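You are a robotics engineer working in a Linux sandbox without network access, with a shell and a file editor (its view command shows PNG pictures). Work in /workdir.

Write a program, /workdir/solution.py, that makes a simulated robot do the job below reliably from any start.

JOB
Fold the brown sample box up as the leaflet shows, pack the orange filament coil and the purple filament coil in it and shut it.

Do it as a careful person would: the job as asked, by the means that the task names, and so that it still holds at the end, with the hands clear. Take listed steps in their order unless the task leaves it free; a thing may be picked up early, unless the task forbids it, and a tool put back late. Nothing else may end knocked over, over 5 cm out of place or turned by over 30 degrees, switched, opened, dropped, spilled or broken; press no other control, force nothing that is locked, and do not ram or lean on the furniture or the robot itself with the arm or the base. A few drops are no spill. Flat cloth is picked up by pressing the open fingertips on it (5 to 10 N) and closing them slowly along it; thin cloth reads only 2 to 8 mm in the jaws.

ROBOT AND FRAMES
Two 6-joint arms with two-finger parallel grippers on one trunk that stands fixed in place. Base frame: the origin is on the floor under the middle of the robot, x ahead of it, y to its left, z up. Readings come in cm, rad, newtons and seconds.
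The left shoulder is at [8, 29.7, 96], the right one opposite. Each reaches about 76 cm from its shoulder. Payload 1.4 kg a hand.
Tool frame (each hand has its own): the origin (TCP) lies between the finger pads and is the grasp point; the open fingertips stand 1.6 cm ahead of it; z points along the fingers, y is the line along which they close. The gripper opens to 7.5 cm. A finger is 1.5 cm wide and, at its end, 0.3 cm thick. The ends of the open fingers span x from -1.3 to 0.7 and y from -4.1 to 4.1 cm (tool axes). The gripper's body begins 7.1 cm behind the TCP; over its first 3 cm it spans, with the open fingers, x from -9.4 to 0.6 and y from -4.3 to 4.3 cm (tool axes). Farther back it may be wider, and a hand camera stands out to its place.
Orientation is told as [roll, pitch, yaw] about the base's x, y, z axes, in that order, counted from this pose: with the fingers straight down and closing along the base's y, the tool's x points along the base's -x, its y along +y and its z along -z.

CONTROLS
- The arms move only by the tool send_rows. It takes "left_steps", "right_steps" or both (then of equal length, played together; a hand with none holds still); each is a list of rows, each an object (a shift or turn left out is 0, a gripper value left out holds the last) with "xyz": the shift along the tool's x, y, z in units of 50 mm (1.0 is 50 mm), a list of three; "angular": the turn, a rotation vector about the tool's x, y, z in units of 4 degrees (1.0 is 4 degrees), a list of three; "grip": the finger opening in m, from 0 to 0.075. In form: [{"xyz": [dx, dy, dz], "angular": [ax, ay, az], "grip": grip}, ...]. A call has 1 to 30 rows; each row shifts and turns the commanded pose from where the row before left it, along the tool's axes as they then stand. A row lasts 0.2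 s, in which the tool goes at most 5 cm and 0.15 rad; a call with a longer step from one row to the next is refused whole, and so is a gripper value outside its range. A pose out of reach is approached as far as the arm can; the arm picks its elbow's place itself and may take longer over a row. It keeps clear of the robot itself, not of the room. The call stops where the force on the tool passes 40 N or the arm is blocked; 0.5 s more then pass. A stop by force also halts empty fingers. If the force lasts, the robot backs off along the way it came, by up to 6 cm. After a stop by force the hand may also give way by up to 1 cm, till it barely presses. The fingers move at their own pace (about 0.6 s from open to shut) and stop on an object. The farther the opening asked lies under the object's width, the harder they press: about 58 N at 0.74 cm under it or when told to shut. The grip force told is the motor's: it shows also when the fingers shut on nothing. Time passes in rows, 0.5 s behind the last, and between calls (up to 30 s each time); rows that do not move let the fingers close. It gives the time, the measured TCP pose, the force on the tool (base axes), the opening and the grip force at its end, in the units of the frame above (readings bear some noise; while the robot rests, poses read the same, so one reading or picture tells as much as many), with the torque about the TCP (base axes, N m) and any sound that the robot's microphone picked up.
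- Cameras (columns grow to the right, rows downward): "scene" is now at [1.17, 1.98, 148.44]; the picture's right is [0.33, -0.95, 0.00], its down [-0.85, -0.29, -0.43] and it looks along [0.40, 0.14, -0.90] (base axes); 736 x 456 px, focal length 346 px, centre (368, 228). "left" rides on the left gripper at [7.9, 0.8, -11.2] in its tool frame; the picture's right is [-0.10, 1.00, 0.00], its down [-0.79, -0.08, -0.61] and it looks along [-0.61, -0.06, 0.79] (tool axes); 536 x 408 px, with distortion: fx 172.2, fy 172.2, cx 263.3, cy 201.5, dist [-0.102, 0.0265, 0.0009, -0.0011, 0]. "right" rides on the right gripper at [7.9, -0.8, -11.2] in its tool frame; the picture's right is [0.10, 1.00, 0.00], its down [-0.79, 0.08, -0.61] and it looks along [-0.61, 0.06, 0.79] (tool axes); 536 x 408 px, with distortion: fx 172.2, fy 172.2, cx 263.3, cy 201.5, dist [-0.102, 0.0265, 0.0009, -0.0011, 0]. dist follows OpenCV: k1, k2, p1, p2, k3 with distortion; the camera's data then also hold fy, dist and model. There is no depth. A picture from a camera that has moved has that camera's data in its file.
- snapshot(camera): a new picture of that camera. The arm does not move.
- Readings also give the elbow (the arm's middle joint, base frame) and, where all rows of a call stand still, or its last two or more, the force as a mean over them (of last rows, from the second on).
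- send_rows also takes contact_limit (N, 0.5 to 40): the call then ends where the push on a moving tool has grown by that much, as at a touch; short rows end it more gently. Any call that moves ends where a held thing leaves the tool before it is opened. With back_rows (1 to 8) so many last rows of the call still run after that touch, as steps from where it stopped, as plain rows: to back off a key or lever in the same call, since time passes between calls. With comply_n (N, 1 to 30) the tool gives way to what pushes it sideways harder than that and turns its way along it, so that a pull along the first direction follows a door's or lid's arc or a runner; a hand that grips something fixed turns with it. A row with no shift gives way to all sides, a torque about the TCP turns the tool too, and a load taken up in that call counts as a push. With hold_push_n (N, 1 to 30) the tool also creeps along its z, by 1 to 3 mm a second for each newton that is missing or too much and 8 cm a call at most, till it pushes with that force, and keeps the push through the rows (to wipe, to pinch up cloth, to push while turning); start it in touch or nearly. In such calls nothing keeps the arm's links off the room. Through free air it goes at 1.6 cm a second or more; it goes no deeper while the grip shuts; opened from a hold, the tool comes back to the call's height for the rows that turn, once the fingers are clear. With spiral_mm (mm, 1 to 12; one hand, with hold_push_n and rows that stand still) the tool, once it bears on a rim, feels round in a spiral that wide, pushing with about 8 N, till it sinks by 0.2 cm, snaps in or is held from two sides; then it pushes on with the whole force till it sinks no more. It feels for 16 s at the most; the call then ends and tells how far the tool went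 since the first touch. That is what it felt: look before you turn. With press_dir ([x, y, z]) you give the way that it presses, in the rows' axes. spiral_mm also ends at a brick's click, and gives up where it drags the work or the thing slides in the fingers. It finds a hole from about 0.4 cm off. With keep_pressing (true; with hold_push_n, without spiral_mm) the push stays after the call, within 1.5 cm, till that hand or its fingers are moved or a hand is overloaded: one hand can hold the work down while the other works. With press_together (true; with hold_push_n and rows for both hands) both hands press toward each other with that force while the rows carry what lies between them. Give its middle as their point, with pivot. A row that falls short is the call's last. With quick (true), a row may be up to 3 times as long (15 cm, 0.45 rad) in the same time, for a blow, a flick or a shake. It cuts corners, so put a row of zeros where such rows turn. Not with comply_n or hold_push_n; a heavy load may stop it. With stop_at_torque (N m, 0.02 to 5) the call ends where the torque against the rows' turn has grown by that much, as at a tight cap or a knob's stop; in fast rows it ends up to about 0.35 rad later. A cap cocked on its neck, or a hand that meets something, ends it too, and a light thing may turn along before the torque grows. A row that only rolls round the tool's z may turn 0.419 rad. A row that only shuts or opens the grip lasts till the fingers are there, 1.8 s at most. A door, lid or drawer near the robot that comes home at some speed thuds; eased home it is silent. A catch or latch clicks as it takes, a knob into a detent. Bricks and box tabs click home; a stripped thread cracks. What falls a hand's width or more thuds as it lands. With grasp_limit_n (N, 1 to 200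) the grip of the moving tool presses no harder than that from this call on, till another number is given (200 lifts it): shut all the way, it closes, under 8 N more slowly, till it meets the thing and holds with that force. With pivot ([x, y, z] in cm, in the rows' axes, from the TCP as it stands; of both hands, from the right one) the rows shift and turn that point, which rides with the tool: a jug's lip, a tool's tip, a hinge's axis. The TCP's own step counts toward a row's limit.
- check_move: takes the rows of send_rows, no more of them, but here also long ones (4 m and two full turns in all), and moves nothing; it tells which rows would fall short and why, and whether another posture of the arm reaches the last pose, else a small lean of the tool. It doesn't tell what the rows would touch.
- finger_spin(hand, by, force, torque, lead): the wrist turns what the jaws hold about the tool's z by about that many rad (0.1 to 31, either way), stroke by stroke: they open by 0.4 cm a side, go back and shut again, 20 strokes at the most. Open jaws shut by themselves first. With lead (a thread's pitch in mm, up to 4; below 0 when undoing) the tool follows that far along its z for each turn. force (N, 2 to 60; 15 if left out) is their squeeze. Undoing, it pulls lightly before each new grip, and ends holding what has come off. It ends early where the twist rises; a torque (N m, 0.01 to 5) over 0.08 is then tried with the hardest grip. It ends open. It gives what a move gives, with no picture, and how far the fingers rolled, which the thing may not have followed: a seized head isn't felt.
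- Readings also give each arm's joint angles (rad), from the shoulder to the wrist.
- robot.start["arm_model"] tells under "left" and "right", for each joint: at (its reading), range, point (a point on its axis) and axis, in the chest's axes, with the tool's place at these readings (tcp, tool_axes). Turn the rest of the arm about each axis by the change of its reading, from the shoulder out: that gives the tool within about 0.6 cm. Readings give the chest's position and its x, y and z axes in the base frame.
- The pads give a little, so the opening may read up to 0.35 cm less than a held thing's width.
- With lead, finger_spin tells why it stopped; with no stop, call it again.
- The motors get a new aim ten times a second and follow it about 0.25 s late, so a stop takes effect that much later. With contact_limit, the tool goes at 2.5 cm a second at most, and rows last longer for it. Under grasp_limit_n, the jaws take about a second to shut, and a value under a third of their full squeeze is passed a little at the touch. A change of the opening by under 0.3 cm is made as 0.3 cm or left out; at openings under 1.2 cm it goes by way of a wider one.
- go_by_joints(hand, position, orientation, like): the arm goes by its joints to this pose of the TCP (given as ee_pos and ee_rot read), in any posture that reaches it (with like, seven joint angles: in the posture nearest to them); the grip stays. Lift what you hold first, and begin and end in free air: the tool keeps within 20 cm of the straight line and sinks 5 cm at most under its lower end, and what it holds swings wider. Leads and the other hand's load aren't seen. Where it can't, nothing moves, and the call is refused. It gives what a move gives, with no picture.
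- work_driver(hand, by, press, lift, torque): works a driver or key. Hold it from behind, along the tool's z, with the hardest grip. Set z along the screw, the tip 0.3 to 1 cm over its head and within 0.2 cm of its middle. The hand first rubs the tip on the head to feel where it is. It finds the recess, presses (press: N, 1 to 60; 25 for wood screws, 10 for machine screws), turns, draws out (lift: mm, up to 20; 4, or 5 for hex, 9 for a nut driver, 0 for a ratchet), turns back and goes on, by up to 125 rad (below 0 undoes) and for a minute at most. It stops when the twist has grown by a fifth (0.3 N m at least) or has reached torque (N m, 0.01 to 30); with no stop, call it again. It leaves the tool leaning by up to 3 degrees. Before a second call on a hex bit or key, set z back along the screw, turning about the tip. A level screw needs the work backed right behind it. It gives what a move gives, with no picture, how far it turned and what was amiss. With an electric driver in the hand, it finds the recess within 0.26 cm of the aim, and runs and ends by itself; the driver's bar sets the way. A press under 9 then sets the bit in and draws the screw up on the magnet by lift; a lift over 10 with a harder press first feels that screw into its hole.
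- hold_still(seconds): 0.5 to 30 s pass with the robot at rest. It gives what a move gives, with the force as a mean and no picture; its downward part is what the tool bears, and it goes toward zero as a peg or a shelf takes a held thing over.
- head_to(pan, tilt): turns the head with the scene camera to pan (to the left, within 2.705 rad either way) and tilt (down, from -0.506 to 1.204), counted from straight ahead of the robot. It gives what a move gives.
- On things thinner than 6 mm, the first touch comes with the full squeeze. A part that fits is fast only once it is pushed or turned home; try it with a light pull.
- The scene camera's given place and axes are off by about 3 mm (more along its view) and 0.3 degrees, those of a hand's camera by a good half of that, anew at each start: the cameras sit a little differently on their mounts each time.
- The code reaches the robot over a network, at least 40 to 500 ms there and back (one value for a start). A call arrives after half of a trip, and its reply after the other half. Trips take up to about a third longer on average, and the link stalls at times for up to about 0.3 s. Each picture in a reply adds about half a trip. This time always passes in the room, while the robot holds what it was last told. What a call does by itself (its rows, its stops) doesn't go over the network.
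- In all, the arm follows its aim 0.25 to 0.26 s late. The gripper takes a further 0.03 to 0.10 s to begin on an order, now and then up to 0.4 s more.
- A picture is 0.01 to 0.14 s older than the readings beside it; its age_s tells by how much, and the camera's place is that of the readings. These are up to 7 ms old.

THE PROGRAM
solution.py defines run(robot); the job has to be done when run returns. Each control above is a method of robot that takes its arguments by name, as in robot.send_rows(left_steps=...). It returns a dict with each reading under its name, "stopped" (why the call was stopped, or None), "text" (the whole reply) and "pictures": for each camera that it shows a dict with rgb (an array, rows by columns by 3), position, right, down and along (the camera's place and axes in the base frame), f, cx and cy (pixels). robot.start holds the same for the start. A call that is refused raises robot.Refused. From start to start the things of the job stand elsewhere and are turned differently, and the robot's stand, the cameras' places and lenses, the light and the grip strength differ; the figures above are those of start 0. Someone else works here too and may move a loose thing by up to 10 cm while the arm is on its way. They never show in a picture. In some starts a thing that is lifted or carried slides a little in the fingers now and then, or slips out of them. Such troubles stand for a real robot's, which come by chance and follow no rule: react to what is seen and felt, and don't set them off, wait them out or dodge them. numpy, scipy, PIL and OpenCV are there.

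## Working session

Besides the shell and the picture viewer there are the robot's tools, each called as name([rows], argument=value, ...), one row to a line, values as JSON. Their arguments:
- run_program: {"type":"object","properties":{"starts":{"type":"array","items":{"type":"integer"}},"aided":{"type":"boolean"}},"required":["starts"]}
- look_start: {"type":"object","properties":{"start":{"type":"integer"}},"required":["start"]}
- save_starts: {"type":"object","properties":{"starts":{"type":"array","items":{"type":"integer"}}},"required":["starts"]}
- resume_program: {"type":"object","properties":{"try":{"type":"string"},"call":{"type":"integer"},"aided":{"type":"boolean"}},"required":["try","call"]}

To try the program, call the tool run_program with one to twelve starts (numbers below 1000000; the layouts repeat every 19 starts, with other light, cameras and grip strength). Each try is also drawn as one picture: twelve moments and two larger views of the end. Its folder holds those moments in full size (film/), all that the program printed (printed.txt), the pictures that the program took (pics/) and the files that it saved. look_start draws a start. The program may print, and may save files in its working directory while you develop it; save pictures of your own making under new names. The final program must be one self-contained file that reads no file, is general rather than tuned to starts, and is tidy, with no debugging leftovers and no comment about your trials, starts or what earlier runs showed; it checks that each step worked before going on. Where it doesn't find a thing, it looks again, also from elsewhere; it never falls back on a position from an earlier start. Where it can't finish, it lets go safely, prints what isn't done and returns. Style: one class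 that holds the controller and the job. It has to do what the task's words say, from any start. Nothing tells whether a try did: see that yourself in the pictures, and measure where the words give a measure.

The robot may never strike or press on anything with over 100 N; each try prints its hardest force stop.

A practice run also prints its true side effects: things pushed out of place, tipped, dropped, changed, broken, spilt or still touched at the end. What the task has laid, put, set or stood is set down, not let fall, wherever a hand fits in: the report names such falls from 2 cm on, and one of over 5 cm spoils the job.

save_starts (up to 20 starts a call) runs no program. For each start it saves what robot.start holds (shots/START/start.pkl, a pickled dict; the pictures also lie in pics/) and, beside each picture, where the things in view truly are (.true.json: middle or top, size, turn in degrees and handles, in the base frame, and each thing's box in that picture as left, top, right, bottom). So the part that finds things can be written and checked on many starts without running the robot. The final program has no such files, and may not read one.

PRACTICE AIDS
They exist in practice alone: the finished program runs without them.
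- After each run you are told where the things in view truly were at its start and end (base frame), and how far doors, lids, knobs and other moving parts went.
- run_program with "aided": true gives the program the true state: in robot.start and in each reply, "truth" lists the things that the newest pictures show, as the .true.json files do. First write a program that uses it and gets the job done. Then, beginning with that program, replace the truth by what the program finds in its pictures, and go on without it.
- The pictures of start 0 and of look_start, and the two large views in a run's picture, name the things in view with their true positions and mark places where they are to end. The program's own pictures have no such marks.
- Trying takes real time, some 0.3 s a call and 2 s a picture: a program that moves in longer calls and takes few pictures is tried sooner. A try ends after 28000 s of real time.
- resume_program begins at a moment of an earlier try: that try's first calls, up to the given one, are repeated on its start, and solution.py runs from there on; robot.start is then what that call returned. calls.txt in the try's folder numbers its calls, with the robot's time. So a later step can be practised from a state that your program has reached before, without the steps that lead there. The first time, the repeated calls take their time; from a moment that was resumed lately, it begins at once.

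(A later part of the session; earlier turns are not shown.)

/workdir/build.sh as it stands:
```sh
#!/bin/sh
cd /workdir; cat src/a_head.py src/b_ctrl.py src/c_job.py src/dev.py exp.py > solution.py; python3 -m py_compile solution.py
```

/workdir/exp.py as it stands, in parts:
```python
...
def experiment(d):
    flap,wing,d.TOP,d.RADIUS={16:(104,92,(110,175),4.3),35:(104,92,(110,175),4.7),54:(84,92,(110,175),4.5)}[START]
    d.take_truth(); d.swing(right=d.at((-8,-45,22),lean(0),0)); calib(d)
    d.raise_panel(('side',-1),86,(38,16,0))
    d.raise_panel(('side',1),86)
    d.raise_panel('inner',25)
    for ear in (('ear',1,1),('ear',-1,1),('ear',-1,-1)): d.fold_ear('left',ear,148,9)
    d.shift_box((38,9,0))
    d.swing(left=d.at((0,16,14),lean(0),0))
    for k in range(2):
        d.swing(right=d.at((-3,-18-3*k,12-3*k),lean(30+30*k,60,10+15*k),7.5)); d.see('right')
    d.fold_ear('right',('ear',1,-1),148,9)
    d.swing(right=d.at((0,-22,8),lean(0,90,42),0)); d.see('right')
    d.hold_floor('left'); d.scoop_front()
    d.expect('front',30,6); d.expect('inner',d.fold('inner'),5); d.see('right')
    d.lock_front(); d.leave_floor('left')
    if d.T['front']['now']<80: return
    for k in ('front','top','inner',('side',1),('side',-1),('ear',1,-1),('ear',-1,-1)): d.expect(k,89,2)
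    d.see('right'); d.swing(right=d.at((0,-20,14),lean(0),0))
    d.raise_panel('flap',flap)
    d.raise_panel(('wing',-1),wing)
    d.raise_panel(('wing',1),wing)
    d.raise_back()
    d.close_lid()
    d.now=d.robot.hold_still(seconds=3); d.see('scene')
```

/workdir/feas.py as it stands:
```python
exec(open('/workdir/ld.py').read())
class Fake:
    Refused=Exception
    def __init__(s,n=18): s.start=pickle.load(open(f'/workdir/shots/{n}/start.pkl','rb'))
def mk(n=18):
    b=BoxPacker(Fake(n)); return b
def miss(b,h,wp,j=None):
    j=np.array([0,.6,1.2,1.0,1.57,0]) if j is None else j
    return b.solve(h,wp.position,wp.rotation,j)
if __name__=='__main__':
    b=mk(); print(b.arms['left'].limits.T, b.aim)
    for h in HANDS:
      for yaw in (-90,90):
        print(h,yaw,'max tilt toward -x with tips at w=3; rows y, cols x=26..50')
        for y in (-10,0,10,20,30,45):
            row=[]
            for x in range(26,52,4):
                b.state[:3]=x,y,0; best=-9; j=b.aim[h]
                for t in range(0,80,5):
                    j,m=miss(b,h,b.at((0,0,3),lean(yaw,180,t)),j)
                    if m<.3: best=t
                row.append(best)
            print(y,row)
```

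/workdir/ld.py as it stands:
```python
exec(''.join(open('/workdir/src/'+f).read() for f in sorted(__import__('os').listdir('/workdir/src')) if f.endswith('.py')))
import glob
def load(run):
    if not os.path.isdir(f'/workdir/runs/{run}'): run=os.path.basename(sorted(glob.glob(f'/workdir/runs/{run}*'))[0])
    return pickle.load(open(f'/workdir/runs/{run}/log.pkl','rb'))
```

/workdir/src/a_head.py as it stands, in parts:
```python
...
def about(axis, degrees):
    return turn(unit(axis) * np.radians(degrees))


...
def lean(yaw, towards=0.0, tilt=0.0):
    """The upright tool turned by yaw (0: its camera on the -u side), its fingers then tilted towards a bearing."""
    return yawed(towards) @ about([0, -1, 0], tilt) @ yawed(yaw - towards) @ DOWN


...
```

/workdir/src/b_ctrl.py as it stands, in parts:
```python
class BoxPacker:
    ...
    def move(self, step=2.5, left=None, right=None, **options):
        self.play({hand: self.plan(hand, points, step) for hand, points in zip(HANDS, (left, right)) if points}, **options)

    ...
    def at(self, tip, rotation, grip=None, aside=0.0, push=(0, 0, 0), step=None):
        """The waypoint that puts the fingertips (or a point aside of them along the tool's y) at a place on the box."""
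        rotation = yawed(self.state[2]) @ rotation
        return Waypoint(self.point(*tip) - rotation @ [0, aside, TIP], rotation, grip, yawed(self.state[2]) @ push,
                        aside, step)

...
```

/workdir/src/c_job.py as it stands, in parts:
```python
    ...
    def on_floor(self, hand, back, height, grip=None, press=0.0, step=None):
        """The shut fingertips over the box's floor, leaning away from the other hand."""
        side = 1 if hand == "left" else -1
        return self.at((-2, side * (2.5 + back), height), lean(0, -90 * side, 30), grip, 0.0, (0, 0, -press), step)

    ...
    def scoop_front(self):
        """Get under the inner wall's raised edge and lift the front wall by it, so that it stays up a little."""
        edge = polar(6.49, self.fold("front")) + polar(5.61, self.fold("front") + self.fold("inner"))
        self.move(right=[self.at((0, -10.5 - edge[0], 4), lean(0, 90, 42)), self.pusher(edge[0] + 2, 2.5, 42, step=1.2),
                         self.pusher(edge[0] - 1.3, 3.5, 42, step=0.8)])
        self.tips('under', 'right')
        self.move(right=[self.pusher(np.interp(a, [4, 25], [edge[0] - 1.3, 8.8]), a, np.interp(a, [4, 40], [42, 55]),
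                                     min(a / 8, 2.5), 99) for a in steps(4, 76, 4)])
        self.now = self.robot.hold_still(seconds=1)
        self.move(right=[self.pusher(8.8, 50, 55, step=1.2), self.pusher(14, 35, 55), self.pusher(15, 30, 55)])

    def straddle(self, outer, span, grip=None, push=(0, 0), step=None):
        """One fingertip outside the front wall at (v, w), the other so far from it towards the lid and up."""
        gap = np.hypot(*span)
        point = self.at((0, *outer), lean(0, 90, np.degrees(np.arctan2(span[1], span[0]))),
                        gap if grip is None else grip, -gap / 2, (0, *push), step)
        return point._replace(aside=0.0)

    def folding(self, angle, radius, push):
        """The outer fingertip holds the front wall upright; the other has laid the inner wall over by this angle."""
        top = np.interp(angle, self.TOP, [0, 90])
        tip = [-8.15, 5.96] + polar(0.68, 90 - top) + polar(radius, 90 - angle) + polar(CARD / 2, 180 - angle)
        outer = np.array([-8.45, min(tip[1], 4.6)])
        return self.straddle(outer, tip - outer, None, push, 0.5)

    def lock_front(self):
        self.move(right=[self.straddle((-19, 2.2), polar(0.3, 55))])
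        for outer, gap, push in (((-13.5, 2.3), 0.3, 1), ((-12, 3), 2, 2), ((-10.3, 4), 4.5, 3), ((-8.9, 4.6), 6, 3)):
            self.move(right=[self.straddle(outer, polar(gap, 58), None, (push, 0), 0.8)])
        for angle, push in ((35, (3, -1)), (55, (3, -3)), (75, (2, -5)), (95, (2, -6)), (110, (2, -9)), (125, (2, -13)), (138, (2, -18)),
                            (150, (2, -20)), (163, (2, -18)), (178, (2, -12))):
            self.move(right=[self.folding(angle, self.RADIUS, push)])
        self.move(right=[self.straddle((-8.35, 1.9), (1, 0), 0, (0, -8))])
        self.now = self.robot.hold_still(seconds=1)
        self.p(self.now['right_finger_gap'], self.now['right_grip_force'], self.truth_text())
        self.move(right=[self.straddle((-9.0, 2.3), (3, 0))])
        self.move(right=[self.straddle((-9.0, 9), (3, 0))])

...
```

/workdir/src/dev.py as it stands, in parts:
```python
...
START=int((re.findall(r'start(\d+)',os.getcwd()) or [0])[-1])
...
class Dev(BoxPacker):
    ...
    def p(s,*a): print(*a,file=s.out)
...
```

run_program(starts=[16,35,54], aided=true)

```text
start 16: the program ran to its end; ended at 341 s after 143 calls; force stops 0; side effects: sample box is still touched; sample box front is still touched; sample box inner is still touched; sample box right back ear is still touched; picture: runs/024_start16/film.png
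truly, at the start (base frame, cm): brown sample box middle [38.9, 18.0, 74.1], turned 15.0 degrees; orange filament coil middle [33.9, -20.4, 74.8], turned -92.0 degrees; brown sample box inside top [38.9, 18.2, 74.3], turned 15.0 degrees; purple filament coil middle [50.0, -16.6, 74.8], turned 62.0 degrees; brown sample box left side middle [28.7, 15.3, 74.1], turned to -0.0 degrees (shut 90.0, open 0.0); brown sample box left front ear middle [31.5, 4.9, 74.1], turned to -0.0 degrees (shut 90.0, open 0.0); brown sample box left back ear middle [26.0, 25.7, 74.1], turned to 0.0 degrees (shut 90.0, open 0.0); brown sample box front wall middle [41.7, 7.3, 74.1], turned to -0.0 degrees (shut 90.0, open 0.0); brown sample box back wall middle [36.1, 28.7, 74.1], turned to -0.0 degrees (shut 90.0, open 0.0); brown sample box wall top middle [42.6, 4.2, 74.1], turned to -0.0 degrees (shut 90.0, open 0.0); brown sample box inner wall middle [43.4, 1.1, 74.1], turned to -0.0 degrees (shut 90.0, open 0.0); brown sample box right side middle [49.1, 20.7, 74.1], turned to -0.0 degrees (shut 90.0, open 0.0); brown sample box right front ear middle [51.9, 10.3, 74.1], turned to -0.0 degrees (shut 90.0, open 0.0); brown sample box right back ear middle [46.4, 31.1, 74.1], turned to 0.0 degrees (shut 90.0, open 0.0); brown sample box left lid wing middle [24.2, 36.9, 74.1], turned to 0.0 degrees (shut 90.0, open 0.0); brown sample box lid middle [33.4, 38.9, 74.1], turned to -0.0 degrees (shut 90.0, open 0.0)
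truly, at the end (base frame, cm): brown sample box middle [39.3, 10.5, 74.1], turned -1.0 degrees; orange filament coil middle [33.9, -20.4, 74.8], turned -92.0 degrees; brown sample box inside top [39.3, 10.7, 74.3], turned -1.0 degrees; purple filament coil middle [50.0, -16.6, 74.8], turned 62.0 degrees; brown sample box inner wall middle [39.3, 4.5, 78.4], turned to 114.4 degrees (shut 90.0, open 0.0); brown sample box front wall middle [39.2, 2.4, 77.1], turned to 89.6 degrees (shut 90.0, open 0.0); brown sample box wall top middle [39.2, 2.5, 80.3], turned to 26.2 degrees (shut 90.0, open 0.0); brown sample box right front ear middle [44.2, 2.6, 77.3], turned to 89.7 degrees (shut 90.0, open 0.0); brown sample box left front ear middle [34.2, 2.8, 77.3], turned to 89.7 degrees (shut 90.0, open 0.0); brown sample box left back ear middle [34.4, 19.1, 77.3], turned to 76.1 degrees (shut 90.0, open 0.0); brown sample box left side middle [31.4, 10.7, 77.1], turned to 84.6 degrees (shut 90.0, open 0.0); brown sample box back wall middle [39.5, 21.6, 74.2], turned to 0.2 degrees (shut 90.0, open 0.0); brown sample box right back ear middle [44.5, 18.9, 77.3], turned to 79.2 degrees (shut 90.0, open 0.0); brown sample box right side middle [47.2, 10.4, 77.1], turned to 84.8 degrees (shut 90.0, open 0.0); brown sample box lid middle [39.6, 32.2, 74.2], turned to -0.2 degrees (shut 90.0, open 0.0); brown sample box left lid wing middle [30.2, 32.6, 74.2], turned to 0.2 degrees (shut 90.0, open 0.0)
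truly, parts that move: brown sample box left side turns from 90 (shut) to 0 (open) degrees: -0 at the start, -0 to 140.7 on the way, 84.6 at the end; brown sample box left front ear turns from 90 (shut) to 0 (open) degrees: -0 at the start, -12.3 to 147.6 on the way, 89.7 at the end; brown sample box left back ear turns from 90 (shut) to 0 (open) degrees: 0 at the start, -12.2 to 146.4 on the way, 76.1 at the end; brown sample box front wall turns from 90 (shut) to 0 (open) degrees: -0 at the start, -0.2 to 90.5 on the way, 89.6 at the end; brown sample box back wall turns from 90 (shut) to 0 (open) degrees: -0 at the start, -1.8 to 1.4 on the way, 0.2 at the end; brown sample box wall top turns from 90 (shut) to 0 (open) degrees: -0 at the start, -0.6 to 26.2 on the way, 26.2 at the end; brown sample box inner wall turns from 90 (shut) to 0 (open) degrees: -0 at the start, -0.2 to 114.4 on the way, 114.4 at the end; brown sample box right side turns from 90 (shut) to 0 (open) degrees: -0 at the start, -0 to 139.4 on the way, 84.8 at the end
EXCEPTION

start 35: the program ran to its end; ended at 356 s after 155 calls; force stops 0; side effects: none; picture: runs/024_start35/film.png
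truly, at the start (base frame, cm): brown sample box middle [38.9, 18.0, 74.1], turned 15.0 degrees; orange filament coil middle [33.9, -20.4, 74.8], turned -92.0 degrees; brown sample box inside top [38.9, 18.2, 74.3], turned 15.0 degrees; purple filament coil middle [50.0, -16.6, 74.8], turned 62.0 degrees; brown sample box left side middle [28.7, 15.3, 74.1], turned to -0.0 degrees (shut 90.0, open 0.0); brown sample box back wall middle [36.1, 28.7, 74.1], turned to -0.0 degrees (shut 90.0, open 0.0); brown sample box left back ear middle [26.0, 25.7, 74.1], turned to 0.0 degrees (shut 90.0, open 0.0); brown sample box right side middle [49.1, 20.7, 74.1], turned to -0.0 degrees (shut 90.0, open 0.0); brown sample box front wall middle [41.7, 7.3, 74.1], turned to -0.0 degrees (shut 90.0, open 0.0); brown sample box left front ear middle [31.5, 4.9, 74.1], turned to -0.0 degrees (shut 90.0, open 0.0); brown sample box right back ear middle [46.4, 31.1, 74.1], turned to 0.0 degrees (shut 90.0, open 0.0); brown sample box lid middle [33.4, 38.9, 74.1], turned to -0.0 degrees (shut 90.0, open 0.0); brown sample box left lid wing middle [24.2, 36.9, 74.1], turned to 0.0 degrees (shut 90.0, open 0.0); brown sample box wall top middle [42.6, 4.2, 74.1], turned to -0.0 degrees (shut 90.0, open 0.0); brown sample box right front ear middle [51.9, 10.3, 74.1], turned to -0.0 degrees (shut 90.0, open 0.0); brown sample box inner wall middle [43.4, 1.1, 74.1], turned to -0.0 degrees (shut 90.0, open 0.0)
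truly, at the end (base frame, cm): brown sample box middle [38.3, 9.1, 74.1], turned 0.0 degrees; orange filament coil middle [33.9, -20.4, 74.8], turned -92.0 degrees; brown sample box inside top [38.3, 9.3, 74.3], turned 0.0 degrees; purple filament coil middle [50.0, -16.6, 74.8], turned 62.0 degrees; brown sample box inner wall middle [38.3, -0.3, 80.8], turned to 71.1 degrees (shut 90.0, open 0.0); brown sample box wall top middle [38.2, -2.7, 79.0], turned to 27.3 degrees (shut 90.0, open 0.0); brown sample box front wall middle [38.3, -0.8, 76.4], turned to 51.6 degrees (shut 90.0, open 0.0); brown sample box left front ear middle [33.2, 0.9, 77.4], turned to 82.4 degrees (shut 90.0, open 0.0); brown sample box right front ear middle [43.4, 0.9, 77.4], turned to 82.9 degrees (shut 90.0, open 0.0); brown sample box left back ear middle [33.2, 17.7, 77.3], turned to 75.5 degrees (shut 90.0, open 0.0); brown sample box left side middle [30.3, 9.2, 77.0], turned to 83.7 degrees (shut 90.0, open 0.0); brown sample box right back ear middle [43.7, 17.9, 77.4], turned to 70.0 degrees (shut 90.0, open 0.0); brown sample box back wall middle [38.4, 20.2, 74.2], turned to 0.2 degrees (shut 90.0, open 0.0); brown sample box right side middle [46.3, 9.1, 77.0], turned to 82.3 degrees (shut 90.0, open 0.0); brown sample box lid middle [38.4, 30.7, 74.2], turned to -0.2 degrees (shut 90.0, open 0.0); brown sample box left lid wing middle [29.0, 31.1, 74.2], turned to 0.3 degrees (shut 90.0, open 0.0)
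truly, parts that move: brown sample box left side turns from 90 (shut) to 0 (open) degrees: -0 at the start, -0 to 141.4 on the way, 83.7 at the end; brown sample box back wall turns from 90 (shut) to 0 (open) degrees: -0 at the start, -1 to 0.6 on the way, 0.2 at the end; brown sample box left back ear turns from 90 (shut) to 0 (open) degrees: 0 at the start, -13.7 to 141.7 on the way, 75.5 at the end; brown sample box right side turns from 90 (shut) to 0 (open) degrees: -0 at the start, -0 to 139.2 on the way, 82.3 at the end; brown sample box front wall turns from 90 (shut) to 0 (open) degrees: -0 at the start, -0.2 to 90.6 on the way, 51.6 at the end; brown sample box left front ear turns from 90 (shut) to 0 (open) degrees: -0 at the start, -13.7 to 146.3 on the way, 82.4 at the end; brown sample box right back ear turns from 90 (shut) to 0 (open) degrees: 0 at the start, -9 to 146.7 on the way, 70 at the end; brown sample box lid turns from 90 (shut) to 0 (open) degrees: -0 at the start, -0.3 to 0.1 on the way, -0.2 at the end

start 54: the program ran to its end; ended at 339 s after 144 calls; force stops 1, the hardest at 40 N; side effects: none; picture: runs/024_start54/film.png
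truly, at the start (base frame, cm): brown sample box middle [38.9, 18.0, 74.1], turned 15.0 degrees; orange filament coil middle [33.9, -20.5, 74.8], turned -92.0 degrees; brown sample box inside top [38.9, 18.2, 74.3], turned 15.0 degrees; purple filament coil middle [50.0, -16.6, 74.8], turned 62.0 degrees; brown sample box left side middle [28.7, 15.3, 74.1], turned to -0.0 degrees (shut 90.0, open 0.0); brown sample box back wall middle [36.1, 28.7, 74.1], turned to -0.0 degrees (shut 90.0, open 0.0); brown sample box left back ear middle [26.0, 25.7, 74.1], turned to 0.0 degrees (shut 90.0, open 0.0); brown sample box right side middle [49.1, 20.7, 74.1], turned to -0.0 degrees (shut 90.0, open 0.0); brown sample box front wall middle [41.8, 7.3, 74.1], turned to -0.0 degrees (shut 90.0, open 0.0); brown sample box left front ear middle [31.5, 4.9, 74.1], turned to -0.0 degrees (shut 90.0, open 0.0); brown sample box right back ear middle [46.4, 31.1, 74.1], turned to 0.0 degrees (shut 90.0, open 0.0); brown sample box lid middle [33.4, 38.9, 74.1], turned to -0.0 degrees (shut 90.0, open 0.0); brown sample box left lid wing middle [24.2, 36.9, 74.1], turned to 0.0 degrees (shut 90.0, open 0.0); brown sample box wall top middle [42.6, 4.2, 74.1], turned to -0.0 degrees (shut 90.0, open 0.0); brown sample box right front ear middle [51.9, 10.3, 74.1], turned to -0.0 degrees (shut 90.0, open 0.0); brown sample box right lid wing middle [42.5, 41.7, 74.1], turned to 0.0 degrees (shut 90.0, open 0.0)
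truly, at the end (base frame, cm): brown sample box middle [38.6, 9.3, 74.1], turned 0.0 degrees; orange filament coil middle [33.9, -20.5, 74.8], turned -92.0 degrees; brown sample box inside top [38.6, 9.5, 74.3], turned 0.0 degrees; purple filament coil middle [50.0, -16.6, 74.8], turned 62.0 degrees; brown sample box inner wall middle [38.6, -0.1, 80.8], turned to 71.1 degrees (shut 90.0, open 0.0); brown sample box wall top middle [38.6, -2.5, 79.0], turned to 27.1 degrees (shut 90.0, open 0.0); brown sample box front wall middle [38.6, -0.6, 76.4], turned to 51.3 degrees (shut 90.0, open 0.0); brown sample box left front ear middle [33.5, 1.1, 77.4], turned to 82.5 degrees (shut 90.0, open 0.0); brown sample box right front ear middle [43.8, 1.1, 77.4], turned to 82.7 degrees (shut 90.0, open 0.0); brown sample box left back ear middle [33.5, 17.8, 77.4], turned to 76.9 degrees (shut 90.0, open 0.0); brown sample box left side middle [30.6, 9.3, 77.0], turned to 83.2 degrees (shut 90.0, open 0.0); brown sample box right back ear middle [44.0, 18.4, 77.4], turned to 65.5 degrees (shut 90.0, open 0.0); brown sample box back wall middle [38.6, 20.4, 74.2], turned to 0.2 degrees (shut 90.0, open 0.0); brown sample box right side middle [46.6, 9.3, 77.0], turned to 82.8 degrees (shut 90.0, open 0.0); brown sample box lid middle [38.6, 31.0, 74.2], turned to -0.3 degrees (shut 90.0, open 0.0); brown sample box left lid wing middle [29.2, 31.3, 74.2], turned to 0.2 degrees (shut 90.0, open 0.0)
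truly, parts that move: brown sample box left side turns from 90 (shut) to 0 (open) degrees: -0 at the start, -0 to 140.9 on the way, 83.2 at the end; brown sample box back wall turns from 90 (shut) to 0 (open) degrees: -0 at the start, -1.1 to 0.9 on the way, 0.2 at the end; brown sample box left back ear turns from 90 (shut) to 0 (open) degrees: 0 at the start, -12.7 to 144.9 on the way, 76.9 at the end; brown sample box right side turns from 90 (shut) to 0 (open) degrees: -0 at the start, -0 to 139.7 on the way, 82.8 at the end; brown sample box front wall turns from 90 (shut) to 0 (open) degrees: -0 at the start, -0.3 to 90.6 on the way, 51.3 at the end; brown sample box left front ear turns from 90 (shut) to 0 (open) degrees: -0 at the start, -12.7 to 147 on the way, 82.5 at the end; brown sample box right back ear turns from 90 (shut) to 0 (open) degrees: 0 at the start, -10.1 to 147 on the way, 65.5 at the end; brown sample box lid turns from 90 (shut) to 0 (open) degrees: -0 at the start, -0.3 to 0.2 on the way, -0.3 at the end
```

```bash
cd /workdir; python3 tr.py 024_start16 121 150 | cut -c1-170 | head -26; echo; python3 tr.py 024_start35 132 165 s| cut -c1-170 | head -40;echo; python3 tr.py 024_start54 130 150 s| cut -c1-150
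```

```text
#121 see r 0.73 err(-0.2,-0.7,-0.4)
#122 R(0.1,-22.1,7.9) d(0.1,-0.2,-0.6) F(6,1,-2) g0.0
#123 see r 0.76 err(-0.2,-0.6,-0.4)
#124 L(-2.0,4.1,9.9) d(0.3,0.3,-0.1) F(0,1,2) g0.0
#125 see l 0.68 err(-0.2,-0.4,-0.4)
#126 L(-2.0,2.5,0.3) d(0.1,0.5,-0.1) F(-2,-1,26) g0.0
#127 R(0,-18.0,0.8) d(0.1,0,-0.1) F(-4,-1,4) g0.0
under (0.1,-18.0,0.7) (0.1,-18.0,0.7) grip 45.4 T (0.02,0.03,0.06)
#128 R(0,-10.3,8.7) d(0.2,0.3,0.2) F(0,-2,-3) g0.0 EfF=83 top=8 inner=57 front=54
#130 R(0,-21.1,7.6) d(-0.1,-0.2,-0.3) F(-5,1,2) g0.0 top=0 inner=33 front=26
#131 see r 0.55 err(-0.3,-0.4,-0.6) front:34/26 EfF:76/83
#132 R(0,-18.9,2.3) d(-0.3,0.1,-0.1) F(2,-1,2) g0.2
#133 R(0,-13.4,2.4) d(-0.4,-0.2,-0.2) F(-5,-2,3) g0.2
#134 R(0,-11.5,3.9) d(-0.3,-0.3,-0.5) F(-1,-4,-5) g1.9 front=54
#135 R(0,-9.1,5.9) d(-0.3,-0.2,-1.2) F(-1,-3,-6) g4.4 EnF=91 EfF=91 front=90
#136 R(0,-7.3,7.1) d(-0.1,0.5,0.1) F(1,0,-2) g6.0 top=4 inner=40
#137 R(0,-7.1,7.4) d(-0.1,0.2,0) F(1,-2,3) g6.3 top=0 inner=36
#138 R(0,-6.6,6.9) d(-0.1,0.2,-0.4) F(-1,0,-2) g6.0 top=7 inner=55
#139 R(0,-6.2,6.3) d(-0.2,-0.1,-0.6) F(-4,-3,5) g5.5 top=11 inner=70
#140 R(0,-6.1,5.5) d(-0.3,-0.2,-0.9) F(-5,-4,3) g4.9 inner=98
#141 R(0,-6.2,5.0) d(-0.3,0.4,-0.8) F(-5,-5,5) g4.4 inner=109
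#142 R(0,-6.4,4.3) d(-0.2,0.5,-0.7) F(-1,-4,11) g4.0 top=16 inner=114
TEXT stopped in row 2 (right hand): the held thing left the tool; CMD=MEAS
#143 R(-0.1,-6.0,2.9) d(0,0,0) F(-2,-2,2) g3.7 Sf=85 EfB=79 top=26
Traceback (most recent call last):
File "solution.py", line 1006, in run

#132 R(0,-10.3,8.7) d(0.2,0.3,0.3) F(0,-2,-3) g0.0 top=8 inner=55 front=56
#134 R(0,-21.1,7.6) d(0.1,0,0.1) F(-6,2,1) g0.0 top=0 inner=33 front=27
#135 see r 0.38 err(-0.3,-0.2,-0.5) EfB:83/75
#136 R(0,-18.9,2.3) d(-0.2,0.1,0.1) F(1,-1,2) g0.2
#137 R(0,-13.4,2.4) d(0,-0.4,0.3) F(1,-6,5) g0.2 front=31
#138 R(0,-11.5,3.9) d(0,0.1,0.8) F(2,-4,-0) g2.0 EnF=85 EfF=85 front=66
#139 R(0,-9.1,5.9) d(0.1,0.4,0) F(0,-2,-3) g4.5 Sn=81 EnF=89 EfF=89 front=88
#140 R(0,-7.3,7.1) d(0.3,0.5,0.2) F(-1,-2,-4) g6.0 top=3 inner=40
#141 R(0,-7.0,7.6) d(0.2,0.1,-0.3) F(1,-1,4) g6.7 top=0 inner=36
#142 R(0,-6.4,7.0) d(0,0.1,-0.6) F(0,0,-2) g6.4 top=7 inner=53
#143 R(0,-6.0,6.3) d(-0.1,-0.2,-0.5) F(-4,-4,4) g6.1 top=10 inner=66
#144 R(0,-5.9,5.5) d(-0.1,-0.3,-0.8) F(-5,-5,3) g5.5 inner=91 front=91
#145 R(0,-6.1,4.9) d(-0.2,0.4,-1.0) F(-5,-6,5) g4.9 inner=105
#146 R(0,-6.2,4.0) d(-0.2,0.5,-0.5) F(-4,-6,11) g4.6 top=14 inner=109
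#147 R(0,-6.5,3.1) d(-0.1,0.5,-0.1) F(3,0,23) g4.1 top=17 inner=112
#148 R(0,-6.8,2.4) d(-0.2,0.3,0.3) F(1,0,27) g3.5 Sn=84 top=21
#149 R(0,-7.2,1.7) d(0,0.5,1.2) F(2,1,22) g2.8 Sf=85 EfB=72 top=28 inner=116
#150 R(0,-7.8,1.3) d(0,0.7,1.8) F(1,0,16) g2.0 top=37
#151 R(0,-7.9,1.9) d(0.1,0.1,1.2) F(-1,1,6) g0.9 Sn=87 EfB=68 top=53 inner=124
0.81 52.4 top=57
#153 R(0,-7.5,2.3) d(0.2,0.5,1.4) F(-3,-2,0) g3.0 top=39 inner=102 front=87
#154 R(0,-7.5,9.0) d(-0.3,-0.1,-0.3) F(0,0,-2) g3.0 Sn=84 EnF=83 EfF=85 top=27 inner=72 front=53
#155 L(-2.0,4.0,10.0) d(0.2,-0.1,-0.1) F(0,-2,-2) g0.0 Sf=82

#130 R(0,-7.1,7.5) d(0.2,0.2,-0.1) F(1,-1,4) g6.3 inner=34
#131 R(0,-6.5,7.0) d(0,0.2,-0.3) F(1,-1,-2) g6.3 top=8 inner=51
#132 R(0,-6.1,6.3) d(-0.1,-0.1,-0.4) F(-4,-3,4) g5.7 top=12 inner=66
#133 R(0,-6.0,5.5) d(-0.1,-0.2,-0.8) F(-5,-5,4) g5.1 inner=93
#134 R(0,-6.1,4.9) d(-0.1,0.3,-0.7) F(-4,-5,7) g4.6 inner=105
#135 R(0,-6.3,4.1) d(-0.1,0.6,-0.2) F(-4,-7,12) g4.3 inner=108
#136 R(0,-6.5,3.2) d(0,0.7,0.2) F(1,0,21) g4.0 top=16 inner=111
#137 R(0,-6.8,2.5) d(-0.2,0.6,0.6) F(2,0,25) g3.5 top=20 inner=114
#138 R(0,-7.2,1.9) d(0,0.7,1.3) F(-1,-2,20) g2.9 EfB=70 top=26
#139 R(0,-7.8,1.5) d(0.1,0.9,1.9) F(3,1,18) g2.2 top=34 inner=117
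#140 R(0,-7.9,1.9) d(0.1,0.2,1.5) F(2,3,10) g0.9 Sn=87 Sf=87 EfB=63 top=51 inner=125
0.82 50.2 EfB=60 top=57 inner=122
#142 R(0,-7.5,2.3) d(0.2,0.7,1.5) F(-2,-2,0) g3.0 top=38 inner=104
#143 R(0,-7.5,9.0) d(-0.3,-0.2,-0.5) F(0,0,-2) g3.0 Sn=83 EnF=83 EfF=85 top=27 inner=73 front=54
#144 L(-2.0,4.0,10.0) d(0,0.1,-0.1) F(-1,-2,-3) g0.0 Sf=83 EfB=66 front=51
```

```bash
cd /workdir; python3 - <<'E'
c=open('src/c_job.py').read()
c=c.replace("self.at((-2, side * (2.5 + back), height), lean(0, -90 * side, 30), grip, 0.0, (0, 0, -press), step)",
"self.at((1, side * (2.5 + back), height), lean(0, -90 * side, 28) @ about([0, 1, 0], -15), grip, 0.0,\n                       (0, 0, -press), step)")
i=c.index("        for angle, push in ((35, (3, -1))"); j=c.index("        self.now = self.robot.hold_still(seconds=1)\n        self.p(")
c=c[:i]+'''        r, f = self.RADIUS, self.FORWARD
        for angle, radius, push in ((35, r, (4, -1)), (55, r, (0.8 * f, -2)), (70, r, (f, -3)), (85, r, (f, -5)), (100, r + 0.2, (0.8 * f, -6)),
                                    (115, r + 0.6, (0.6 * f, -7)), (130, 3.9, (3, -9)), (145, 4.2, (2, -10)),
                                    (160, 4.2, (2, -10)), (178, 4.2, (2, -10))):
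            with suppress(Halted):
                self.move(right=[self.folding(angle, radius, push)])
        with suppress(Halted):
            self.move(right=[self.straddle((-8.35, 1.9), (1, 0), 0, (0, -8))])
'''+c[j:]
open('src/c_job.py','w').write(c)
e=open('exp.py').read()
e=e.replace("flap,wing,d.TOP,d.RADIUS={16:(104,92,(110,175),4.3),35:(104,92,(110,175),4.7),54:(84,92,(110,175),4.5)}[START]","d.TOP=(55,150); flap,wing,d.RADIUS,d.FORWARD={16:(104,92,2.8,8),35:(104,92,2.2,7),54:(84,92,2.8,12)}[START]")
open('exp.py','w').write(e)
E
./build.sh; python3 - <<'E'
exec(open('/workdir/feas.py').read().split("if __name__")[0])
b=mk(16); b.TOP=(55,150)
b.state[:3]=38,9,0; j=None
for a,r in ((35,2.2),(55,2.2),(70,2.2),(100,2.4),(130,3.9),(160,4.2)):
    wp=b.folding(a,r,(0,0)); j,m=miss(b,'right',wp,j); print(a,round(m,2),round(wp.grip,1),np.degrees(np.arcsin(wp.rotation[1,2])).round())
E
```

```text
35 0.0 4.2 70.0
55 0.0 4.0 60.0
70 0.0 3.8 50.0
100 0.0 3.5 27.0
130 0.01 4.0 0.0
160 0.0 2.6 0.0
```

run_program(starts=[16,35,54], aided=true)

```text
start 16: the program ran to its end; ended at 340 s after 146 calls; force stops 0; side effects: sample box inner is still touched; picture: runs/025_start16/film.png
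truly, at the start (base frame, cm): brown sample box middle [38.9, 18.0, 74.1], turned 15.0 degrees; orange filament coil middle [33.9, -20.4, 74.8], turned -92.0 degrees; brown sample box inside top [38.9, 18.2, 74.3], turned 15.0 degrees; purple filament coil middle [50.0, -16.6, 74.8], turned 62.0 degrees; brown sample box left side middle [28.7, 15.3, 74.1], turned to -0.0 degrees (shut 90.0, open 0.0); brown sample box left front ear middle [31.5, 4.9, 74.1], turned to -0.0 degrees (shut 90.0, open 0.0); brown sample box left back ear middle [26.0, 25.7, 74.1], turned to 0.0 degrees (shut 90.0, open 0.0); brown sample box front wall middle [41.7, 7.3, 74.1], turned to -0.0 degrees (shut 90.0, open 0.0); brown sample box back wall middle [36.1, 28.7, 74.1], turned to -0.0 degrees (shut 90.0, open 0.0); brown sample box wall top middle [42.6, 4.2, 74.1], turned to -0.0 degrees (shut 90.0, open 0.0); brown sample box inner wall middle [43.4, 1.1, 74.1], turned to -0.0 degrees (shut 90.0, open 0.0); brown sample box right side middle [49.1, 20.7, 74.1], turned to -0.0 degrees (shut 90.0, open 0.0); brown sample box right front ear middle [51.9, 10.3, 74.1], turned to -0.0 degrees (shut 90.0, open 0.0); brown sample box right back ear middle [46.4, 31.1, 74.1], turned to 0.0 degrees (shut 90.0, open 0.0); brown sample box left lid wing middle [24.2, 36.9, 74.1], turned to 0.0 degrees (shut 90.0, open 0.0); brown sample box lid middle [33.4, 38.9, 74.1], turned to -0.0 degrees (shut 90.0, open 0.0)
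truly, at the end (base frame, cm): brown sample box middle [38.0, 9.7, 74.1], turned 0.0 degrees; orange filament coil middle [33.9, -20.4, 74.8], turned -92.0 degrees; brown sample box inside top [38.0, 9.8, 74.3], turned 0.0 degrees; purple filament coil middle [50.0, -16.6, 74.8], turned 62.0 degrees; brown sample box inner wall middle [38.0, 2.1, 82.8], turned to 45.5 degrees (shut 90.0, open 0.0); brown sample box wall top middle [38.0, 0.4, 80.2], turned to 2.2 degrees (shut 90.0, open 0.0); brown sample box front wall middle [38.0, 1.0, 77.0], turned to 79.5 degrees (shut 90.0, open 0.0); brown sample box right front ear middle [43.6, 1.6, 77.7], turned to 86.3 degrees (shut 90.0, open 0.0); brown sample box left front ear middle [32.2, 1.7, 77.8], turned to 85.6 degrees (shut 90.0, open 0.0); brown sample box right back ear middle [43.7, 17.9, 77.7], turned to 82.2 degrees (shut 90.0, open 0.0); brown sample box left back ear middle [32.2, 18.3, 77.8], turned to 75.2 degrees (shut 90.0, open 0.0); brown sample box right side middle [46.5, 9.6, 77.0], turned to 74.7 degrees (shut 90.0, open 0.0); brown sample box left side middle [29.4, 9.7, 76.9], turned to 71.1 degrees (shut 90.0, open 0.0); brown sample box back wall middle [38.1, 20.8, 74.2], turned to 0.0 degrees (shut 90.0, open 0.0); brown sample box lid middle [38.1, 31.3, 74.2], turned to -0.0 degrees (shut 90.0, open 0.0); brown sample box right lid wing middle [47.6, 31.6, 74.2], turned to 0.5 degrees (shut 90.0, open 0.0)
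truly, parts that move: brown sample box left side turns from 90 (shut) to 0 (open) degrees: -0 at the start, -0 to 139.6 on the way, 71.1 at the end; brown sample box left front ear turns from 90 (shut) to 0 (open) degrees: -0 at the start, -9.9 to 147.6 on the way, 85.6 at the end; brown sample box left back ear turns from 90 (shut) to 0 (open) degrees: 0 at the start, -9.9 to 144.6 on the way, 75.2 at the end; brown sample box front wall turns from 90 (shut) to 0 (open) degrees: -0 at the start, -0.2 to 98.5 on the way, 79.5 at the end; brown sample box back wall turns from 90 (shut) to 0 (open) degrees: -0 at the start, -1.9 to 0.7 on the way, 0 at the end; brown sample box wall top turns from 90 (shut) to 0 (open) degrees: -0 at the start, -0.5 to 14.8 on the way, 2.2 at the end; brown sample box inner wall turns from 90 (shut) to 0 (open) degrees: -0 at the start, -0.2 to 76.7 on the way, 45.5 at the end; brown sample box right side turns from 90 (shut) to 0 (open) degrees: -0 at the start, -0 to 139.9 on the way, 74.7 at the end

start 35: the program ran to its end; ended at 545 s after 240 calls; force stops 1, the hardest at 40 N; side effects: sample box inner is still touched; picture: runs/025_start35/film.png
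truly, at the start (base frame, cm): brown sample box middle [38.9, 18.0, 74.1], turned 15.0 degrees; orange filament coil middle [33.9, -20.4, 74.8], turned -92.0 degrees; brown sample box inside top [38.9, 18.2, 74.3], turned 15.0 degrees; purple filament coil middle [50.0, -16.6, 74.8], turned 62.0 degrees; brown sample box left side middle [28.7, 15.3, 74.1], turned to -0.0 degrees (shut 90.0, open 0.0); brown sample box back wall middle [36.1, 28.7, 74.1], turned to -0.0 degrees (shut 90.0, open 0.0); brown sample box left back ear middle [26.0, 25.7, 74.1], turned to 0.0 degrees (shut 90.0, open 0.0); brown sample box right side middle [49.1, 20.7, 74.1], turned to -0.0 degrees (shut 90.0, open 0.0); brown sample box front wall middle [41.7, 7.3, 74.1], turned to -0.0 degrees (shut 90.0, open 0.0); brown sample box left front ear middle [31.5, 4.9, 74.1], turned to -0.0 degrees (shut 90.0, open 0.0); brown sample box right back ear middle [46.4, 31.1, 74.1], turned to 0.0 degrees (shut 90.0, open 0.0); brown sample box lid middle [33.4, 38.9, 74.1], turned to -0.0 degrees (shut 90.0, open 0.0); brown sample box left lid wing middle [24.2, 36.9, 74.1], turned to 0.0 degrees (shut 90.0, open 0.0); brown sample box wall top middle [42.6, 4.2, 74.1], turned to -0.0 degrees (shut 90.0, open 0.0); brown sample box right front ear middle [51.9, 10.3, 74.1], turned to -0.0 degrees (shut 90.0, open 0.0); brown sample box inner wall middle [43.4, 1.1, 74.1], turned to -0.0 degrees (shut 90.0, open 0.0)
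truly, at the end (base frame, cm): brown sample box middle [39.3, 18.6, 74.1], turned 6.0 degrees; orange filament coil middle [33.9, -20.4, 74.8], turned -92.0 degrees; brown sample box inside top [39.3, 18.7, 74.3], turned 6.0 degrees; purple filament coil middle [50.0, -16.6, 74.8], turned 62.0 degrees; brown sample box inner wall middle [39.8, 14.2, 81.0], turned to 36.4 degrees (shut 90.0, open 0.0); brown sample box wall top middle [40.1, 11.2, 80.2], turned to 38.0 degrees (shut 90.0, open 0.0); brown sample box front wall middle [40.1, 10.7, 77.1], turned to 94.9 degrees (shut 90.0, open 0.0); brown sample box right front ear middle [45.7, 12.6, 77.6], turned to 115.7 degrees (shut 90.0, open 0.0); brown sample box left front ear middle [34.2, 11.5, 77.6], turned to 116.1 degrees (shut 90.0, open 0.0); brown sample box left lid wing middle [30.0, 39.7, 76.4], turned to 92.3 degrees (shut 90.0, open 0.0); brown sample box lid middle [37.1, 40.1, 74.2], turned to -0.0 degrees (shut 90.0, open 0.0); brown sample box right side middle [47.6, 19.4, 77.0], turned to 76.3 degrees (shut 90.0, open 0.0); brown sample box lid flap middle [36.4, 47.2, 76.5], turned to 102.0 degrees (shut 90.0, open 0.0); brown sample box right lid wing middle [44.0, 41.1, 76.4], turned to 96.9 degrees (shut 90.0, open 0.0); brown sample box left side middle [31.0, 17.7, 77.0], turned to 76.1 degrees (shut 90.0, open 0.0); brown sample box back wall middle [38.2, 29.6, 74.2], turned to 0.0 degrees (shut 90.0, open 0.0)
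truly, parts that move: brown sample box left side turns from 90 (shut) to 0 (open) degrees: -0 at the start, -0 to 140.2 on the way, 76.1 at the end; brown sample box back wall turns from 90 (shut) to 0 (open) degrees: -0 at the start, -0.7 to 0.5 on the way, 0 at the end; brown sample box left back ear turns from 90 (shut) to 0 (open) degrees: 0 at the start, -11.3 to 145.4 on the way, 77.2 at the end; brown sample box right side turns from 90 (shut) to 0 (open) degrees: -0 at the start, -0 to 140.2 on the way, 76.3 at the end; brown sample box front wall turns from 90 (shut) to 0 (open) degrees: -0 at the start, -0.5 to 99.8 on the way, 94.9 at the end; brown sample box left front ear turns from 90 (shut) to 0 (open) degrees: -0 at the start, -11.3 to 146.2 on the way, 116.1 at the end; brown sample box right back ear turns from 90 (shut) to 0 (open) degrees: 0 at the start, -8.3 to 147.3 on the way, 80.3 at the end; brown sample box lid turns from 90 (shut) to 0 (open) degrees: -0 at the start, -0.3 to 0.2 on the way, -0 at the end
EXCEPTION

start 54: the program ran to its end; ended at 347 s after 148 calls; force stops 0; side effects: none; picture: runs/025_start54/film.png
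truly, at the start (base frame, cm): brown sample box middle [38.9, 18.0, 74.1], turned 15.0 degrees; orange filament coil middle [33.9, -20.5, 74.8], turned -92.0 degrees; brown sample box inside top [38.9, 18.2, 74.3], turned 15.0 degrees; purple filament coil middle [50.0, -16.6, 74.8], turned 62.0 degrees; brown sample box left side middle [28.7, 15.3, 74.1], turned to -0.0 degrees (shut 90.0, open 0.0); brown sample box back wall middle [36.1, 28.7, 74.1], turned to -0.0 degrees (shut 90.0, open 0.0); brown sample box left back ear middle [26.0, 25.7, 74.1], turned to 0.0 degrees (shut 90.0, open 0.0); brown sample box right side middle [49.1, 20.7, 74.1], turned to -0.0 degrees (shut 90.0, open 0.0); brown sample box front wall middle [41.8, 7.3, 74.1], turned to -0.0 degrees (shut 90.0, open 0.0); brown sample box left front ear middle [31.5, 4.9, 74.1], turned to -0.0 degrees (shut 90.0, open 0.0); brown sample box right back ear middle [46.4, 31.1, 74.1], turned to 0.0 degrees (shut 90.0, open 0.0); brown sample box lid middle [33.4, 38.9, 74.1], turned to -0.0 degrees (shut 90.0, open 0.0); brown sample box left lid wing middle [24.2, 36.9, 74.1], turned to 0.0 degrees (shut 90.0, open 0.0); brown sample box wall top middle [42.6, 4.2, 74.1], turned to -0.0 degrees (shut 90.0, open 0.0); brown sample box right front ear middle [51.9, 10.3, 74.1], turned to -0.0 degrees (shut 90.0, open 0.0); brown sample box right lid wing middle [42.5, 41.7, 74.1], turned to 0.0 degrees (shut 90.0, open 0.0)
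truly, at the end (base frame, cm): brown sample box middle [38.1, 9.4, 74.1], turned -1.0 degrees; orange filament coil middle [33.9, -20.5, 74.8], turned -92.0 degrees; brown sample box inside top [38.1, 9.6, 74.3], turned -1.0 degrees; purple filament coil middle [50.0, -16.6, 74.8], turned 62.0 degrees; brown sample box wall top middle [38.0, -2.1, 79.3], turned to 16.2 degrees (shut 90.0, open 0.0); brown sample box inner wall middle [38.0, -0.1, 77.7], turned to 150.1 degrees (shut 90.0, open 0.0); brown sample box front wall middle [38.0, -0.4, 76.6], turned to 55.9 degrees (shut 90.0, open 0.0); brown sample box left front ear middle [31.6, 2.9, 77.9], turned to 116.0 degrees (shut 90.0, open 0.0); brown sample box right front ear middle [44.4, 2.8, 77.9], turned to 115.9 degrees (shut 90.0, open 0.0); brown sample box right back ear middle [44.4, 17.7, 78.0], turned to 78.8 degrees (shut 90.0, open 0.0); brown sample box left back ear middle [32.0, 17.8, 78.0], turned to 78.9 degrees (shut 90.0, open 0.0); brown sample box back wall middle [38.2, 20.5, 74.2], turned to 0.0 degrees (shut 90.0, open 0.0); brown sample box right side middle [46.9, 9.3, 76.8], turned to 66.2 degrees (shut 90.0, open 0.0); brown sample box left side middle [29.3, 9.5, 76.8], turned to 66.4 degrees (shut 90.0, open 0.0); brown sample box lid middle [38.3, 31.0, 74.2], turned to -0.0 degrees (shut 90.0, open 0.0); brown sample box right lid wing middle [47.8, 31.3, 74.2], turned to 0.4 degrees (shut 90.0, open 0.0)
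truly, parts that move: brown sample box left side turns from 90 (shut) to 0 (open) degrees: -0 at the start, -0 to 140.6 on the way, 66.4 at the end; brown sample box back wall turns from 90 (shut) to 0 (open) degrees: -0 at the start, -2 to 0.5 on the way, 0 at the end; brown sample box left back ear turns from 90 (shut) to 0 (open) degrees: 0 at the start, -12 to 144.5 on the way, 78.9 at the end; brown sample box right side turns from 90 (shut) to 0 (open) degrees: -0 at the start, -0 to 140 on the way, 66.2 at the end; brown sample box front wall turns from 90 (shut) to 0 (open) degrees: -0 at the start, -0.4 to 119.4 on the way, 55.9 at the end; brown sample box left front ear turns from 90 (shut) to 0 (open) degrees: -0 at the start, -12 to 169.7 on the way, 116 at the end; brown sample box right back ear turns from 90 (shut) to 0 (open) degrees: 0 at the start, -10.9 to 147.1 on the way, 78.8 at the end; brown sample box lid turns from 90 (shut) to 0 (open) degrees: -0 at the start, -0.7 to 0.2 on the way, -0 at the end
```

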